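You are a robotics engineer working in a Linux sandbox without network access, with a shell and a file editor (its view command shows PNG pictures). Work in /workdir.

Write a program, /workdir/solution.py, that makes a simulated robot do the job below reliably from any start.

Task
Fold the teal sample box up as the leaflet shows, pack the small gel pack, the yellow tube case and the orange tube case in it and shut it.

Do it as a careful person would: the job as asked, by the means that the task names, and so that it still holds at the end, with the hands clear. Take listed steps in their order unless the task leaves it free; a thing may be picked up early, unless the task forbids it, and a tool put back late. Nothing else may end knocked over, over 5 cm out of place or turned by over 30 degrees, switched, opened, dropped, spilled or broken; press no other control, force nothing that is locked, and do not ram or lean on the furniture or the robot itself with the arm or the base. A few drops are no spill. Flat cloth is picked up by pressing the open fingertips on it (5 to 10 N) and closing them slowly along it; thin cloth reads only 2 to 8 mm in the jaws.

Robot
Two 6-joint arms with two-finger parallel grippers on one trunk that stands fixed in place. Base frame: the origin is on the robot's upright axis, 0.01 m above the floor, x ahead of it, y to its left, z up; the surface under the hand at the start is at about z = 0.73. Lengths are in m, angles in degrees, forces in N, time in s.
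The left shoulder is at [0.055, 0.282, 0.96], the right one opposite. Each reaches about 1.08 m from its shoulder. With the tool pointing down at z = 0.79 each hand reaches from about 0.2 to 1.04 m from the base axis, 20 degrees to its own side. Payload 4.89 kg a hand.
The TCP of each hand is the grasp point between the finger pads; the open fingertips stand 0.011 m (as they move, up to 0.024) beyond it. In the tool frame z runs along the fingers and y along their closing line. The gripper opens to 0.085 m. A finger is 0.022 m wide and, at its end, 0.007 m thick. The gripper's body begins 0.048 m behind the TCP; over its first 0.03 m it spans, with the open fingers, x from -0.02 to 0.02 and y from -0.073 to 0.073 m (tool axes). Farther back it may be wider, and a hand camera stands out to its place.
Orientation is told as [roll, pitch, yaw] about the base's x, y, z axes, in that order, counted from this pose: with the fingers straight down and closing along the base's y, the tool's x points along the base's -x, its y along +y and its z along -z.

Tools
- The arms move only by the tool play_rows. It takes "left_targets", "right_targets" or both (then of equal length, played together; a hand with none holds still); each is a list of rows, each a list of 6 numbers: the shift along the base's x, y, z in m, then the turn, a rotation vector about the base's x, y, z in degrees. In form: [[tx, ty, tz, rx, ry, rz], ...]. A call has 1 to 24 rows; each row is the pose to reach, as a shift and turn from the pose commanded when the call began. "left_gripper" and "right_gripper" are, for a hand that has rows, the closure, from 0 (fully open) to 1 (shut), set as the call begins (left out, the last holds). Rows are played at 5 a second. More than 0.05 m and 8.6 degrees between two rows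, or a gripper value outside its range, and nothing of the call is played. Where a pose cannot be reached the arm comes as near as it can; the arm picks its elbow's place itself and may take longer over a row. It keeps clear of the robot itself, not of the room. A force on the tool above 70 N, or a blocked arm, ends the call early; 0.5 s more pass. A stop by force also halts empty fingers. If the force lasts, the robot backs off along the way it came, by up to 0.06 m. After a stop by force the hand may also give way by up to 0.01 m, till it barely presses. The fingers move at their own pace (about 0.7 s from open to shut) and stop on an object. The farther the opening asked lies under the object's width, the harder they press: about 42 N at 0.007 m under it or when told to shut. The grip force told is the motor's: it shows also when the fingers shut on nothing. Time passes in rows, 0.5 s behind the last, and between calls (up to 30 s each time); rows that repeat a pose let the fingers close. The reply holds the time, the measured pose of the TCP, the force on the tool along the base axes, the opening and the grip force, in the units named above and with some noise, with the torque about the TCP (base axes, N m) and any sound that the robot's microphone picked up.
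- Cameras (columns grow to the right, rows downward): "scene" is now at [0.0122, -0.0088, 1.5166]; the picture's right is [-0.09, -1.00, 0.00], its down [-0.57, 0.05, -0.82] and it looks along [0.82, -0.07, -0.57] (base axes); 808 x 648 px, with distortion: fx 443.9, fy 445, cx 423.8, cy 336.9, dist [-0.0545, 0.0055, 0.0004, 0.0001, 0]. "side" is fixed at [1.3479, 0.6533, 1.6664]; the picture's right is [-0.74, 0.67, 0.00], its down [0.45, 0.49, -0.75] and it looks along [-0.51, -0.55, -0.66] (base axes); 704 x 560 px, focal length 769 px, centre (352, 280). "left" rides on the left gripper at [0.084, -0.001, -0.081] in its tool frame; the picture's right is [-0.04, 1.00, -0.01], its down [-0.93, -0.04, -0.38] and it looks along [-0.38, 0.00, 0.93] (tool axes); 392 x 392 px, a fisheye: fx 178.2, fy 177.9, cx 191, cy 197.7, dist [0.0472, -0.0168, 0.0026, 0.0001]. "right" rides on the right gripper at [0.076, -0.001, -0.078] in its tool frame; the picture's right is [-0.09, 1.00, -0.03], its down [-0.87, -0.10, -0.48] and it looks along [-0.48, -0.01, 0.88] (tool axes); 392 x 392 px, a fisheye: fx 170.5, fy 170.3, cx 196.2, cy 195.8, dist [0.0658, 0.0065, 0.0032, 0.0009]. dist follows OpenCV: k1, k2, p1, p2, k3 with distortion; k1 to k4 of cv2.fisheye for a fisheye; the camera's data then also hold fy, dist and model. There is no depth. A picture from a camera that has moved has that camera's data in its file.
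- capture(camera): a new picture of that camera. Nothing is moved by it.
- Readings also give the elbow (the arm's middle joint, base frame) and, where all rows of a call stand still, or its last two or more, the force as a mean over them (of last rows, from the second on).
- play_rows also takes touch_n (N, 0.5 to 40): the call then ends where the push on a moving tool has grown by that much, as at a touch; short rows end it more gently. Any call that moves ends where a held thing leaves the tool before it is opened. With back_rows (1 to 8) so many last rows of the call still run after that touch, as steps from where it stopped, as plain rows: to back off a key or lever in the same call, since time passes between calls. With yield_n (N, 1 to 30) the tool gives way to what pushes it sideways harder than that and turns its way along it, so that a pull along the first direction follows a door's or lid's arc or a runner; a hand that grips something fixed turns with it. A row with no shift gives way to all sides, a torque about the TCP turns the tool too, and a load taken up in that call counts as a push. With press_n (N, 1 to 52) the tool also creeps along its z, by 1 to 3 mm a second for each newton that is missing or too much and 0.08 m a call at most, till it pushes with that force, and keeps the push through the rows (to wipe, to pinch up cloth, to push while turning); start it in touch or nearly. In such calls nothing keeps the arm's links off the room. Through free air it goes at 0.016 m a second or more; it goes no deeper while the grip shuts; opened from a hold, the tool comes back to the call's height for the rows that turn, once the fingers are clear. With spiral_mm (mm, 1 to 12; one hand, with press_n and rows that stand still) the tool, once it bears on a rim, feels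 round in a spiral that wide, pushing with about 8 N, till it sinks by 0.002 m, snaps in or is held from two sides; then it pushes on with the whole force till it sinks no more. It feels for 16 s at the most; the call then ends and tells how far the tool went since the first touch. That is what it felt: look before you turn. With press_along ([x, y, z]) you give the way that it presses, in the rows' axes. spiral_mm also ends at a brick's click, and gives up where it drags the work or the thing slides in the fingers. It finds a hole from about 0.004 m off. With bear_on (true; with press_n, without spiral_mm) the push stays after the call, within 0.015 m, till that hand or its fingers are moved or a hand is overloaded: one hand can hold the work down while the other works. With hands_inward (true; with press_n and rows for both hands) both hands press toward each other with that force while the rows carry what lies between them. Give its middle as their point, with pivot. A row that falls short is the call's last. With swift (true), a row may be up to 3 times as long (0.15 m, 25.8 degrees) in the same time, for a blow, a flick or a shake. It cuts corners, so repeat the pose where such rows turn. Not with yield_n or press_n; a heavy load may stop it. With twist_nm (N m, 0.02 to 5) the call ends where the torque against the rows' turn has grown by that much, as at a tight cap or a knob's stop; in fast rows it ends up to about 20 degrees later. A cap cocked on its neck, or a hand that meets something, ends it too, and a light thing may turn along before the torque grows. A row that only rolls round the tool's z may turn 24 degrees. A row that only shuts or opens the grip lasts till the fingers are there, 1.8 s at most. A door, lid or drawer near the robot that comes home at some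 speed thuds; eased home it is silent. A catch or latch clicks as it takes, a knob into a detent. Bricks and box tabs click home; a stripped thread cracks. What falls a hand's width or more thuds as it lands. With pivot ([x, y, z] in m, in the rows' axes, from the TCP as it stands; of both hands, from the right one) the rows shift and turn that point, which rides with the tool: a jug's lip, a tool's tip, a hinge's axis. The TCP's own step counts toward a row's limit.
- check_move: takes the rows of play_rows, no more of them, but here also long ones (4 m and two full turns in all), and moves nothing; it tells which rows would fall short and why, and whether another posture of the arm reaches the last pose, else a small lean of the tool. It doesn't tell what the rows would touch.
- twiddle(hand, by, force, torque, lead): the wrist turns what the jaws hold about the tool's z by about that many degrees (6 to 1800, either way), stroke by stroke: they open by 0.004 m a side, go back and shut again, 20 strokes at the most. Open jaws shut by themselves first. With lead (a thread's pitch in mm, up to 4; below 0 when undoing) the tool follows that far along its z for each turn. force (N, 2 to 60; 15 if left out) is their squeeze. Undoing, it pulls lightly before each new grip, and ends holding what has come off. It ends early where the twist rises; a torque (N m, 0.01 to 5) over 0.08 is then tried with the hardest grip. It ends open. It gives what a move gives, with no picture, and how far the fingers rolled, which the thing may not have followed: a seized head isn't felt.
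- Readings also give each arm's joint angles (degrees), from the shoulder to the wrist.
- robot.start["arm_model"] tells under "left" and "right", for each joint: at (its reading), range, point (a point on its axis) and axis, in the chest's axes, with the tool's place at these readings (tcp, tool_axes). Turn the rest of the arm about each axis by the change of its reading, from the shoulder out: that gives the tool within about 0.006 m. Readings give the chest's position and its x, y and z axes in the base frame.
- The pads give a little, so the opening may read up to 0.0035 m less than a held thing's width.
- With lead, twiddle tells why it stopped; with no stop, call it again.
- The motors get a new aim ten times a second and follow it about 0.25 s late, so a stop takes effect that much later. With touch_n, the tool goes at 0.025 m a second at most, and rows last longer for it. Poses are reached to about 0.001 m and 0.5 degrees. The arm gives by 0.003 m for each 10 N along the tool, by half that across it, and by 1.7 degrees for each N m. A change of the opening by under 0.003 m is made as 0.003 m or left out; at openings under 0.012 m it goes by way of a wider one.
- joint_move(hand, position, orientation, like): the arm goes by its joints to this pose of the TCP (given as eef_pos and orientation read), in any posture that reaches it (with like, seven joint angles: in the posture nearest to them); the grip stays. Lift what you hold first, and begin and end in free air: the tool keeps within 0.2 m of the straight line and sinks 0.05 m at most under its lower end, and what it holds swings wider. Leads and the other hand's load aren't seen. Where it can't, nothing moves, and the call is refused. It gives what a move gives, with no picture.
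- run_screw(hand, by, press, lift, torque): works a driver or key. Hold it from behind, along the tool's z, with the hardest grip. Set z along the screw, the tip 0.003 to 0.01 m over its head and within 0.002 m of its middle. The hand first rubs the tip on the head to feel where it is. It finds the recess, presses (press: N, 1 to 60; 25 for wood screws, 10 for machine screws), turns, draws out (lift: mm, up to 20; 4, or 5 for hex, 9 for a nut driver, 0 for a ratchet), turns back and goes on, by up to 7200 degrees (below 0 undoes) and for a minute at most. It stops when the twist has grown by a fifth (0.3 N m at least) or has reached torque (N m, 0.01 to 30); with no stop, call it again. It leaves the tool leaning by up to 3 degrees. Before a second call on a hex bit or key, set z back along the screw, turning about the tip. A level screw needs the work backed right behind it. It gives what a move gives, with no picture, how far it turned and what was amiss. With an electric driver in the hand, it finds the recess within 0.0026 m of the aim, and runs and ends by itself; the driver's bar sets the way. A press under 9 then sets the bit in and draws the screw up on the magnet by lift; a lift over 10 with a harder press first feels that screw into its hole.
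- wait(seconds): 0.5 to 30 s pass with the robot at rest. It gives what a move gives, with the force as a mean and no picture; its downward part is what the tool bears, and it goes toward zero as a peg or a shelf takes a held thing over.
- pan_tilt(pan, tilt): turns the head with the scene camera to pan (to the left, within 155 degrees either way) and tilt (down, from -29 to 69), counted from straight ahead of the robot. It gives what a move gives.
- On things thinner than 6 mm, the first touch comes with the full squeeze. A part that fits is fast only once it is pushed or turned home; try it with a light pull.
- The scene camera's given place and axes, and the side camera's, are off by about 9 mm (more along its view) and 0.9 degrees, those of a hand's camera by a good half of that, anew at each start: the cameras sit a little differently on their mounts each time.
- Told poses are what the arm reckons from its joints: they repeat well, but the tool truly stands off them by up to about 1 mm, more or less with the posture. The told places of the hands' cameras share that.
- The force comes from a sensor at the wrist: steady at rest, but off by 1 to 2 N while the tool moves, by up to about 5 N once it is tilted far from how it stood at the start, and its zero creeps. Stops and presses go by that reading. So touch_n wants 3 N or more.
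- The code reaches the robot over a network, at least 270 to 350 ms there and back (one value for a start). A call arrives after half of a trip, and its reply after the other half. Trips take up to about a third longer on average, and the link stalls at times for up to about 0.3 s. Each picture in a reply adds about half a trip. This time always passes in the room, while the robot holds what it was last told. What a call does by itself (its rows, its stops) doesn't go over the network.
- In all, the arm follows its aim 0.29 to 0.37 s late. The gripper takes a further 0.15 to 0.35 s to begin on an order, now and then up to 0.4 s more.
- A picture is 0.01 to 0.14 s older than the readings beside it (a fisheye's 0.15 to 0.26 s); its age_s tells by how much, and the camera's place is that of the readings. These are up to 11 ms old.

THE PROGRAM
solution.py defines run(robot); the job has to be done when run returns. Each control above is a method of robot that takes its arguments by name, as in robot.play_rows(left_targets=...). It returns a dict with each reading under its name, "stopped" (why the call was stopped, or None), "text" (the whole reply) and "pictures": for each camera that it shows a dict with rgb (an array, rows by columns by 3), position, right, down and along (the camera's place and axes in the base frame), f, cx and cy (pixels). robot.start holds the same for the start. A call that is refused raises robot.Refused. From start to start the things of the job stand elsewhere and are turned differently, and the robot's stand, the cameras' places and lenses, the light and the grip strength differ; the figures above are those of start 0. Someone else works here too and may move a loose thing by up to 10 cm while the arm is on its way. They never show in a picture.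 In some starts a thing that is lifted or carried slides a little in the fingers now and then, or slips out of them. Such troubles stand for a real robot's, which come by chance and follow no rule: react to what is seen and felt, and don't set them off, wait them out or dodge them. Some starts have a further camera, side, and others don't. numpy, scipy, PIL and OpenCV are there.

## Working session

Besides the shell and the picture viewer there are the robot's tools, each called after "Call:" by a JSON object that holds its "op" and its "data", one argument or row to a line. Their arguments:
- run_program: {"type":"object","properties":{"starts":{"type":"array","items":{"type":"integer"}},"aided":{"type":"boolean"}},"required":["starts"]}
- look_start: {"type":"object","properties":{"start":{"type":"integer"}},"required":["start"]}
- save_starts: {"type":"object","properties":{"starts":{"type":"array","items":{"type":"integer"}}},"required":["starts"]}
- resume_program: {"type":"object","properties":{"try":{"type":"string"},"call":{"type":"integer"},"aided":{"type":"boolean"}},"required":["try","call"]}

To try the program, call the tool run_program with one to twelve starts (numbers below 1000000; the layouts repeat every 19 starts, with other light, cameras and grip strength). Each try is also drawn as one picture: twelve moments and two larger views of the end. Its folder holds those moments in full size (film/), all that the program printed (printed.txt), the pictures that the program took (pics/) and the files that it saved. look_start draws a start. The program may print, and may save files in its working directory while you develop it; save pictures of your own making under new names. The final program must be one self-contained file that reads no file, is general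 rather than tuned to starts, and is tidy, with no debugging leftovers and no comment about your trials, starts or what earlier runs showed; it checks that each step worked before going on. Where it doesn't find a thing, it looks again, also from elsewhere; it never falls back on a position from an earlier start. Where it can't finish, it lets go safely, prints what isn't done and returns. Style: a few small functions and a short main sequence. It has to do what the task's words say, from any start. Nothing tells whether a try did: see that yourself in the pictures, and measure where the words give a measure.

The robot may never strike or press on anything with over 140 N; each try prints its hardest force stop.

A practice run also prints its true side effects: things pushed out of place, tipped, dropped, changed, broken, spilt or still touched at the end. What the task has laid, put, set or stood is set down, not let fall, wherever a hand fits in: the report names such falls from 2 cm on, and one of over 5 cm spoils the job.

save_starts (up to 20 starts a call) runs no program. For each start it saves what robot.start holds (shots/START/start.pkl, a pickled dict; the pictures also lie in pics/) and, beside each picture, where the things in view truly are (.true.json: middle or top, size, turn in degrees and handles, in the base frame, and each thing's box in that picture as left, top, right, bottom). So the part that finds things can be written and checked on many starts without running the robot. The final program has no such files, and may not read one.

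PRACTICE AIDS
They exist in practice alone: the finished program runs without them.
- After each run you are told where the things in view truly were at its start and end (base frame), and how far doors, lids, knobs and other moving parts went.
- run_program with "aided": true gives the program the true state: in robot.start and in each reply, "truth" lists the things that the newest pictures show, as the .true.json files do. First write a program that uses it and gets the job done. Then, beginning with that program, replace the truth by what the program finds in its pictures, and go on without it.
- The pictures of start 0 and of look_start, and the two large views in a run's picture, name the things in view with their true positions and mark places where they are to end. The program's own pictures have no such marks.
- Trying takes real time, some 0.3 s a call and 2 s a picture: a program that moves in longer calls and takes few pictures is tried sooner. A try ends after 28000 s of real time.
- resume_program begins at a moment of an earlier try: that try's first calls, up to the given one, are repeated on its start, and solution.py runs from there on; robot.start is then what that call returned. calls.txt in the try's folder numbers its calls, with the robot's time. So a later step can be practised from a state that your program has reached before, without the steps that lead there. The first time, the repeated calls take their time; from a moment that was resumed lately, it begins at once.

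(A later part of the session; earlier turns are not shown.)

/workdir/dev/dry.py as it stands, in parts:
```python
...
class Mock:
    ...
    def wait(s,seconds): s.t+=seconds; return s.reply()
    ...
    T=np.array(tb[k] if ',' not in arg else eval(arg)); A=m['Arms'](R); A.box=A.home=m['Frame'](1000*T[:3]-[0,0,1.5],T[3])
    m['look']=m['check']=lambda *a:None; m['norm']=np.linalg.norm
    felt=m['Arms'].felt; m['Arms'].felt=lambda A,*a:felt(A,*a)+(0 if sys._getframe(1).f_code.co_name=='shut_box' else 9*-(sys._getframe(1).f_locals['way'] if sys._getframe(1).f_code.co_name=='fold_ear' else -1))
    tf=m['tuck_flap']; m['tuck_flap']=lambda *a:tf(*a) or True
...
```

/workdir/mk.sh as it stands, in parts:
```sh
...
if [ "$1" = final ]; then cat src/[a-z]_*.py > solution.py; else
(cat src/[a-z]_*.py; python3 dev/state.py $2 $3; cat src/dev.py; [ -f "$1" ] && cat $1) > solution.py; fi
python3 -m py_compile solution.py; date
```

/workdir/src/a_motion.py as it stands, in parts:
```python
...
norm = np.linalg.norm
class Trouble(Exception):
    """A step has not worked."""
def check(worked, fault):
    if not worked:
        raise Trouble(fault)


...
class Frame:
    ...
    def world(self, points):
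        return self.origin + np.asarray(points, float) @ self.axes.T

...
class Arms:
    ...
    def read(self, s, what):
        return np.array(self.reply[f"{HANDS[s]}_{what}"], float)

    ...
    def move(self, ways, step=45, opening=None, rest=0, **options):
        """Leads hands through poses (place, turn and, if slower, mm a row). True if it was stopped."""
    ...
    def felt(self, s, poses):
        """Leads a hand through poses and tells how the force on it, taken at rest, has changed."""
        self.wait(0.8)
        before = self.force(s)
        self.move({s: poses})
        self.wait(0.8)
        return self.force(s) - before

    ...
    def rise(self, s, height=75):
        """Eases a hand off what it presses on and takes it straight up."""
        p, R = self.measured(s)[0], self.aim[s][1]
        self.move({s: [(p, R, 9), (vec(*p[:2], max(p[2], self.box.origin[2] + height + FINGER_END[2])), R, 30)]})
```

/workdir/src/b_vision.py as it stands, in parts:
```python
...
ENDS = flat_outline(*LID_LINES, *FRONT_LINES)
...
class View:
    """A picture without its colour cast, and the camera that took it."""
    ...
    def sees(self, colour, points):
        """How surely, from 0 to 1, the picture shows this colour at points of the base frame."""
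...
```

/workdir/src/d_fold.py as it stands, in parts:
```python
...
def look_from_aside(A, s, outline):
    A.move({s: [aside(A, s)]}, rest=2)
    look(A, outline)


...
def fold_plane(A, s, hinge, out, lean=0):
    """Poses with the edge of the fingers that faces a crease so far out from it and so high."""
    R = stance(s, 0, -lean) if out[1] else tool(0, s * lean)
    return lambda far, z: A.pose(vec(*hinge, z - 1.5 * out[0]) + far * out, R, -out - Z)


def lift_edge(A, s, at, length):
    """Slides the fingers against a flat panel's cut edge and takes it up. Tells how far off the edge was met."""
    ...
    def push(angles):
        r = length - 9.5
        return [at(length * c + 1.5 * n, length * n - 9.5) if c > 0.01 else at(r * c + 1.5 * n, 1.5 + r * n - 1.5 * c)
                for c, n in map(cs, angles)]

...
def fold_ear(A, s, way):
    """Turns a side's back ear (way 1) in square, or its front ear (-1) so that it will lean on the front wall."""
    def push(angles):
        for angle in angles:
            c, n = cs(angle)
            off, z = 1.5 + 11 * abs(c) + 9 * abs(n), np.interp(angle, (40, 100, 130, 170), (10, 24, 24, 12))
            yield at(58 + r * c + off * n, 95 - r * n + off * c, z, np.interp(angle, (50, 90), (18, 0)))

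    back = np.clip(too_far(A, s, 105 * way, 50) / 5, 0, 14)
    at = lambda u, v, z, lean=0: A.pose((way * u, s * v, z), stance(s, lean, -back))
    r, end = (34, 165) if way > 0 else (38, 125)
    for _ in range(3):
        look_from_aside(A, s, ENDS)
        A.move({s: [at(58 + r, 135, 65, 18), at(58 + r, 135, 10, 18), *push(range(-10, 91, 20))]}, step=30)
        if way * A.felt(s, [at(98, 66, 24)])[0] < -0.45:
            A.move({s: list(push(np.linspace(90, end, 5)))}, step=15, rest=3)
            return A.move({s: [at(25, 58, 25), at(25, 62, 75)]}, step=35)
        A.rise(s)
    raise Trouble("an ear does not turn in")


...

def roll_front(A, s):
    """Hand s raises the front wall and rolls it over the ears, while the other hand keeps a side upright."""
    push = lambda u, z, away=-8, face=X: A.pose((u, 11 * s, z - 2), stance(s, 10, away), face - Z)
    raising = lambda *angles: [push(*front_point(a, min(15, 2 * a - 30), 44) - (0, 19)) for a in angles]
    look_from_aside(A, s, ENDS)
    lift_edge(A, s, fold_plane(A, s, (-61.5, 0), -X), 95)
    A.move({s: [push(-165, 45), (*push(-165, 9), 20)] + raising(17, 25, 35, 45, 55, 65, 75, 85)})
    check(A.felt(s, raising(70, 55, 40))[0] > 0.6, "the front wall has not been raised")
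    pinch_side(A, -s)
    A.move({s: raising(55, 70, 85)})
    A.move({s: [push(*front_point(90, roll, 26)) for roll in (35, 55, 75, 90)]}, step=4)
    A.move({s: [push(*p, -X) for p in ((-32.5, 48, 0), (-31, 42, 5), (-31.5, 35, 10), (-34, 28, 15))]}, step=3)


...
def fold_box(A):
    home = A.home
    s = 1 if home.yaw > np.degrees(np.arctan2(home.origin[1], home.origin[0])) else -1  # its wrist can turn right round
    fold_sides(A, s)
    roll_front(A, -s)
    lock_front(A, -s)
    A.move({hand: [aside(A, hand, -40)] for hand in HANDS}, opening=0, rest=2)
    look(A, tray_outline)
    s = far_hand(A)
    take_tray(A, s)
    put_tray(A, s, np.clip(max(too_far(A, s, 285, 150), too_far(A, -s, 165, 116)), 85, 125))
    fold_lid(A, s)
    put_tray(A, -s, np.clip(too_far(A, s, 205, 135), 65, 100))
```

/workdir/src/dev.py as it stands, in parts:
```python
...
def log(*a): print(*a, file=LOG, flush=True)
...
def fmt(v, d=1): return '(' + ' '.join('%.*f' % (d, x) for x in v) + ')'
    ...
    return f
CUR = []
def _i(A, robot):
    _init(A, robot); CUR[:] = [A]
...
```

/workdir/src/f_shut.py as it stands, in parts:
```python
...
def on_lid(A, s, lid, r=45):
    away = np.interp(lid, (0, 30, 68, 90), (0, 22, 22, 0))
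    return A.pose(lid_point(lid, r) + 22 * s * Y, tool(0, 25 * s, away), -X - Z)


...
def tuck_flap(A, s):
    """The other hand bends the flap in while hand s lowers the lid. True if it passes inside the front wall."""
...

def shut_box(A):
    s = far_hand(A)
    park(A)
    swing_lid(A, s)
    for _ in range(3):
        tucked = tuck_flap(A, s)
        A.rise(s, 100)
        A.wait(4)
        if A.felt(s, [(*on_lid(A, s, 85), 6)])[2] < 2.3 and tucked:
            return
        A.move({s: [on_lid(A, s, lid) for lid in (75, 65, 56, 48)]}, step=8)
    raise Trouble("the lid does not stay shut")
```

```bash
cd /workdir; python3 - <<'E'
import glob,re,numpy as np
rows=[]
for f in sorted(glob.glob('runs/05[124]_*/log.txt')):
    st={}; L=open(f).read().splitlines(); seq=[]
    for i,l in enumerate(L):
        prev=dict(st); st.update({k:int(v) for k,v in re.findall(r' (FW|WT|IW|FL|LW|RW|LS|RS)(-?\d+)',l)})
        if 'lift_edge/felt' in l:
            F=np.array(re.findall(r'-?[\d.]+',L[i+1]),float); u=float(re.search(r'[LR]\((\S+)',l)[1])
            if u<-100: seq+=['%.1f[%d/%d/%d>%d]'%(np.linalg.norm(F),prev.get('FW',0),prev.get('WT',0),prev.get('IW',0),st.get('FW',0))]
            elif np.linalg.norm(F)<12: seq+=['OTHER %.1f %s'%(np.linalg.norm(F),l[20:])]
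    print(f[5:16],*seq)
E
grep -B3 -A16 -m1 'lift_edge [LR](-1[67]' runs/054_start46/log.txt | cut -c1-120
```

```text
051_start19 0.8[0/4/0>0] 3.0[41/24/13>17]
051_start20 OTHER 0.6  L(-0 152 23) F(0.1 -0.8 0.1)   OTHER 5.7  R(1 -151 23) F(-0.0 1.0 0.3)  RS31 1.1[0/7/-2>0] 2.6[45/23/9>20]
051_start21 OTHER 5.0  L(0 151 22) F(0.2 0.1 0.2)  LS29 0.6[0/7/0>0] 2.0[44/22/10>19]
051_start23 0.7[0/5/-2>0] 3.8[41/25/12>17]
051_start24 1.3[0/7/0>0] 2.6[45/22/9>19]
051_start25 1.0[0/3/-2>0] 3.3[40/26/12>16]
051_start30 OTHER 4.2  R(0 -151 23) F(-0.4 0.3 1.2)  RS30 0.7[5/8/-2>5] 3.0[46/22/8>20]
051_start32 0.9[0/5/0>0] 3.9[41/24/13>17]
051_start33 OTHER 5.0  R(-0 -151 23) F(0.1 -0.1 0.1)  RS31 0.9[0/6/0>0] 2.6[45/22/10>20]
051_start35 0.5[0/6/0>0] 2.9[42/24/11>18]
051_start36 OTHER 5.0  L(0 151 23) F(-0.5 0.0 0.8)  LS31 1.7[0/4/0>0] 3.6[42/22/12>18]
051_start37 OTHER 5.0  R(0 -150 23) F(-0.4 -0.1 0.8)  RS29 1.0[0/5/0>0] 3.2[42/24/11>18]
052_start21 OTHER 1.2  L(0 151 23) F(0.0 -0.1 -0.1)   0.7[0/7/0>0] 2.5[45/22/9>19]
052_start22 0.8[0/4/0>0] 3.3[40/26/12>17]
052_start24 OTHER 6.7  R(-0 -151 22) F(-0.5 0.2 -0.2)  RS30 1.2[0/6/0>0] 3.2[44/23/11>19]
052_start26 0.8[0/6/0>0] 2.5[44/22/10>19]
052_start27 OTHER 8.4  L(0 151 22) F(-0.1 0.0 0.4)  LS28 0.8[2/7/0>2] 2.6[45/22/9>19]
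052_start28 0.9[0/5/0>0] 4.0[42/24/13>17]
052_start29 1.5[0/5/0>0] 4.4[43/22/11>18]
052_start31 1.0[0/7/0>0] 2.8[44/23/9>19]
052_start34 0.4[0/4/-2>0] 4.0[42/24/12>17]
052_start35 0.8[0/6/0>0] 3.0[43/22/11>18]
054_start38 1.2[0/6/0>0] 2.3[45/21/10>19]
054_start39 1.7[2/6/0>2] 2.7[46/21/9>20]
054_start40 0.9[0/6/0>0] 3.0[45/21/9>20]
054_start41 0.8[0/0/0>0] 1.5[0/0/0>0] 4.1[39/27/12>15]
054_start42 1.3[0/5/-2>0] 3.9[42/24/11>18]
054_start43 1.1[0/5/0>0] 3.0[44/22/11>19]
054_start44 1.1[0/7/0>0] 3.4[44/23/10>19]
054_start45 0.8[0/7/0>0] 2.1[45/22/10>20]
054_start46 0.8[0/7/0>0] 2.1[43/24/11>18]
054_start47 OTHER 4.9  R(0 -151 22) F(0.0 0.4 0.5) box(1 3 1) y0 t0 RS30 0.5[0/6/0>0] 2.1[45/22/10>19]
054_start48 OTHER 5.5  L(0 151 22) F(0.4 -0.1 0.1)  LS30 0.7[0/4/-2>0] 2.5[41/24/12>17]
054_start49
180.4 fold_ear R(25 -62 74) F(-0.7 0.3 -0.2)  RS81 RBE89
182.4 look_from_aside R(-0 -160 99) F(-0.6 0.5 -0.2)  
      fit True 30+23/54 0+0/0 24+17/41 moved (0.2 0.4 0.1) ERR (-0.2 0.3 -1.0 0.0)
188.2 lift_edge R(-176 1 1) F(-3.1 -0.1 7.2)  
189.9 lift_edge R(-167 0 1) F(-19.2 -2.8 11.6) box(1 0 2) y0 t0 
192.5 lift_edge R(-118 0 75) F(-1.1 -0.3 0.2)  WT7
195.4 lift_edge/felt R(-172 0 48) F(-0.5 -0.0 0.4)  
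      felt (0.66 0.12 0.50)
199.4 lift_edge R(-176 0 1) F(-3.5 0.0 6.9)  
201.3 lift_edge R(-166 1 1) F(-19.0 0.3 11.3)  
203.8 lift_edge R(-118 0 75) F(-2.4 0.5 -0.4)  LS78 RS78 LFE74 RFE74 FW43 WT24 IW11
206.7 lift_edge/felt R(-170 0 48) F(-0.6 -0.1 0.0) box(1 1 2) y0 t0 LFE72 RFE71 FW18 WT9 IW2
      felt (1.74 -0.83 0.70)
213.5 roll_front R(-67 0 76) F(-3.5 0.9 -0.2)  LS76 RS76 LFE87 RFE87 FW82 WT18 IW7
217.4 roll_front/felt R(-135 -0 50) F(-0.5 0.0 0.6)  LFE72 RFE71 FW42 WT10 IW2
      felt (2.30 -0.68 0.20)
222.0 pinch_side/rise L(41 6 77) F(-0.4 -0.3 -0.4) box(1 1 3) y0 t0 
225.9 pinch_side L(15 97 8) F(-0.1 -0.5 -0.1) w40.0 g0  
228.0 pinch_side L(15 91 6) F(-0.2 -0.3 -0.3) w2.9 g18 box(2 -1 2) y0 t0 LS90 LFE86
230.4 roll_front R(-66 -0 76) F(-2.5 -0.5 -0.2) box(3 -1 3) y0 t0 LFE89 RFE88 FW85 WT14 IW4
```

```bash
cd /workdir && cat > dev/sub.py <<'E'
def sub(p,*pairs):
    t=open(p).read()
    for a,b in pairs:
        assert t.count(a)==1,a
        t=t.replace(a,b)
    open(p,'w').write(t)
E
python3 - <<'E'
exec(open('dev/sub.py').read())
sub('src/d_fold.py',
('''        A.move({s: [at(58 + r, 135, 65, 18), at(58 + r, 135, 10, 18), *push(range(-10, 91, 20))]}, step=30)
        if way * A.felt(s, [at(98, 66, 24)])[0] < -0.45:
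''','''        A.move({s: [at(58 + r, 135, 65, 18), at(58 + r, 135, 10, 18), *push(range(-10, 91, 20))]}, step=30)
        A.move({s: [at(69, 72, 24), at(63, 72, 24)]}, step=8)  # near its crease the ear pushes back hard enough to feel
        if way * A.felt(s, [at(98, 66, 24)])[0] < -1.2:
'''),
('''def roll_front(A, s):
''','''def front_is_up(A, u):
    """True if the head camera sees the table under the front wall as far in as u."""
    return View(A, "scene").sees(teal, A.box.world([(u, v, 3) for v in range(-72, 73, 8)])).mean() < 0.25


def lift_front(A, s):
    look_from_aside(A, s, ENDS)
    for _ in range(4):
        lift_edge(A, s, fold_plane(A, s, (-61.5, 0), -X), 95)
        if front_is_up(A, -142):
            return
    raise Trouble("the front wall does not come up")


def roll_front(A, s):
'''),
('''    look_from_aside(A, s, ENDS)
    lift_edge(A, s, fold_plane(A, s, (-61.5, 0), -X), 95)
    A.move({s: [push(-165, 45), (*push(-165, 9), 20)] + raising(17, 25, 35, 45, 55, 65, 75, 85)})
    check(A.felt(s, raising(70, 55, 40))[0] > 0.6, "the front wall has not been raised")
''','''    A.move({s: [push(-165, 45), (*push(-165, 9), 20)] + raising(17, 25, 35, 45, 55, 65, 75, 85)}, rest=3)
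    A.move({s: raising(70, 55, 40)})
    check(front_is_up(A, -118), "the front wall has not been raised")
'''),
('''    roll_front(A, -s)
''','''    lift_front(A, -s)
    roll_front(A, -s)
'''))
sub('src/f_shut.py',
('''def shut_box(A):
''','''def press_lid(A, s):
    """Presses the lid's front down level and lets go. True if it has not come up again after a while."""
    way = [on_lid(A, s, 82), on_lid(A, s, 84, 95)]
    A.move({s: way + [(*on_lid(A, s, 91, 95), 3)]}, step=15, rest=5)
    A.move({s: way[::-1]}, step=15)
    A.rise(s, 100)
    A.wait(4)
    return A.felt(s, [(*on_lid(A, s, 85), 6)])[2] < 2.3


def shut_box(A):
'''),
('''        tucked = tuck_flap(A, s)
        A.rise(s, 100)
        A.wait(4)
        if A.felt(s, [(*on_lid(A, s, 85), 6)])[2] < 2.3 and tucked:
            return
        A.move({s: [on_lid(A, s, lid) for lid in (75, 65, 56, 48)]}, step=8)
''','''        if tuck_flap(A, s) and press_lid(A, s):
            return
        A.move({s: [on_lid(A, s, lid) for lid in (85, 75, 65, 56, 48)]}, step=8)
'''))
sub('dev/dry.py',("m['norm']=np.linalg.norm","m['norm']=np.linalg.norm; m['front_is_up']=lambda *a:True"),("=='shut_box'","=='press_lid'"))
sub('src/dev.py',("CUR = []\n","""_up = front_is_up
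def front_is_up(A, u):
    v = View(A, "scene")
    log('      up', u, fmt([v.sees(teal, A.box.world([(u + d, y, 3) for y in range(-72, 73, 8)])).mean() for d in (-10, 0, 5, 10, 15, 20, 30)], 2)); return _up(A, u)
CUR = []
"""))
E
LIMIT=12 ELBOW=15 timeout 550 python3 dev/dry.py 0 1 2 3 7 11 15 16 | sed 's/| clear lock_front[^|]*//g'; ./mk.sh
```

```text
0 calls 174 time 422 
1 calls 174 time 423 | clear fold_back_wall:536 6 (24, 5) | clear fold_back_wall:537 5 (24, 5)
2 calls 174 time 423 | clear fold_back_wall:536 10 (12, 24) | clear fold_back_wall:537 9 (12, 24)
3 calls 174 time 421 
7 calls 174 time 423 
11 calls 174 time 422 
15 calls 174 time 422 
16 calls 174 time 423 
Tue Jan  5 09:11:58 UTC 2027
```

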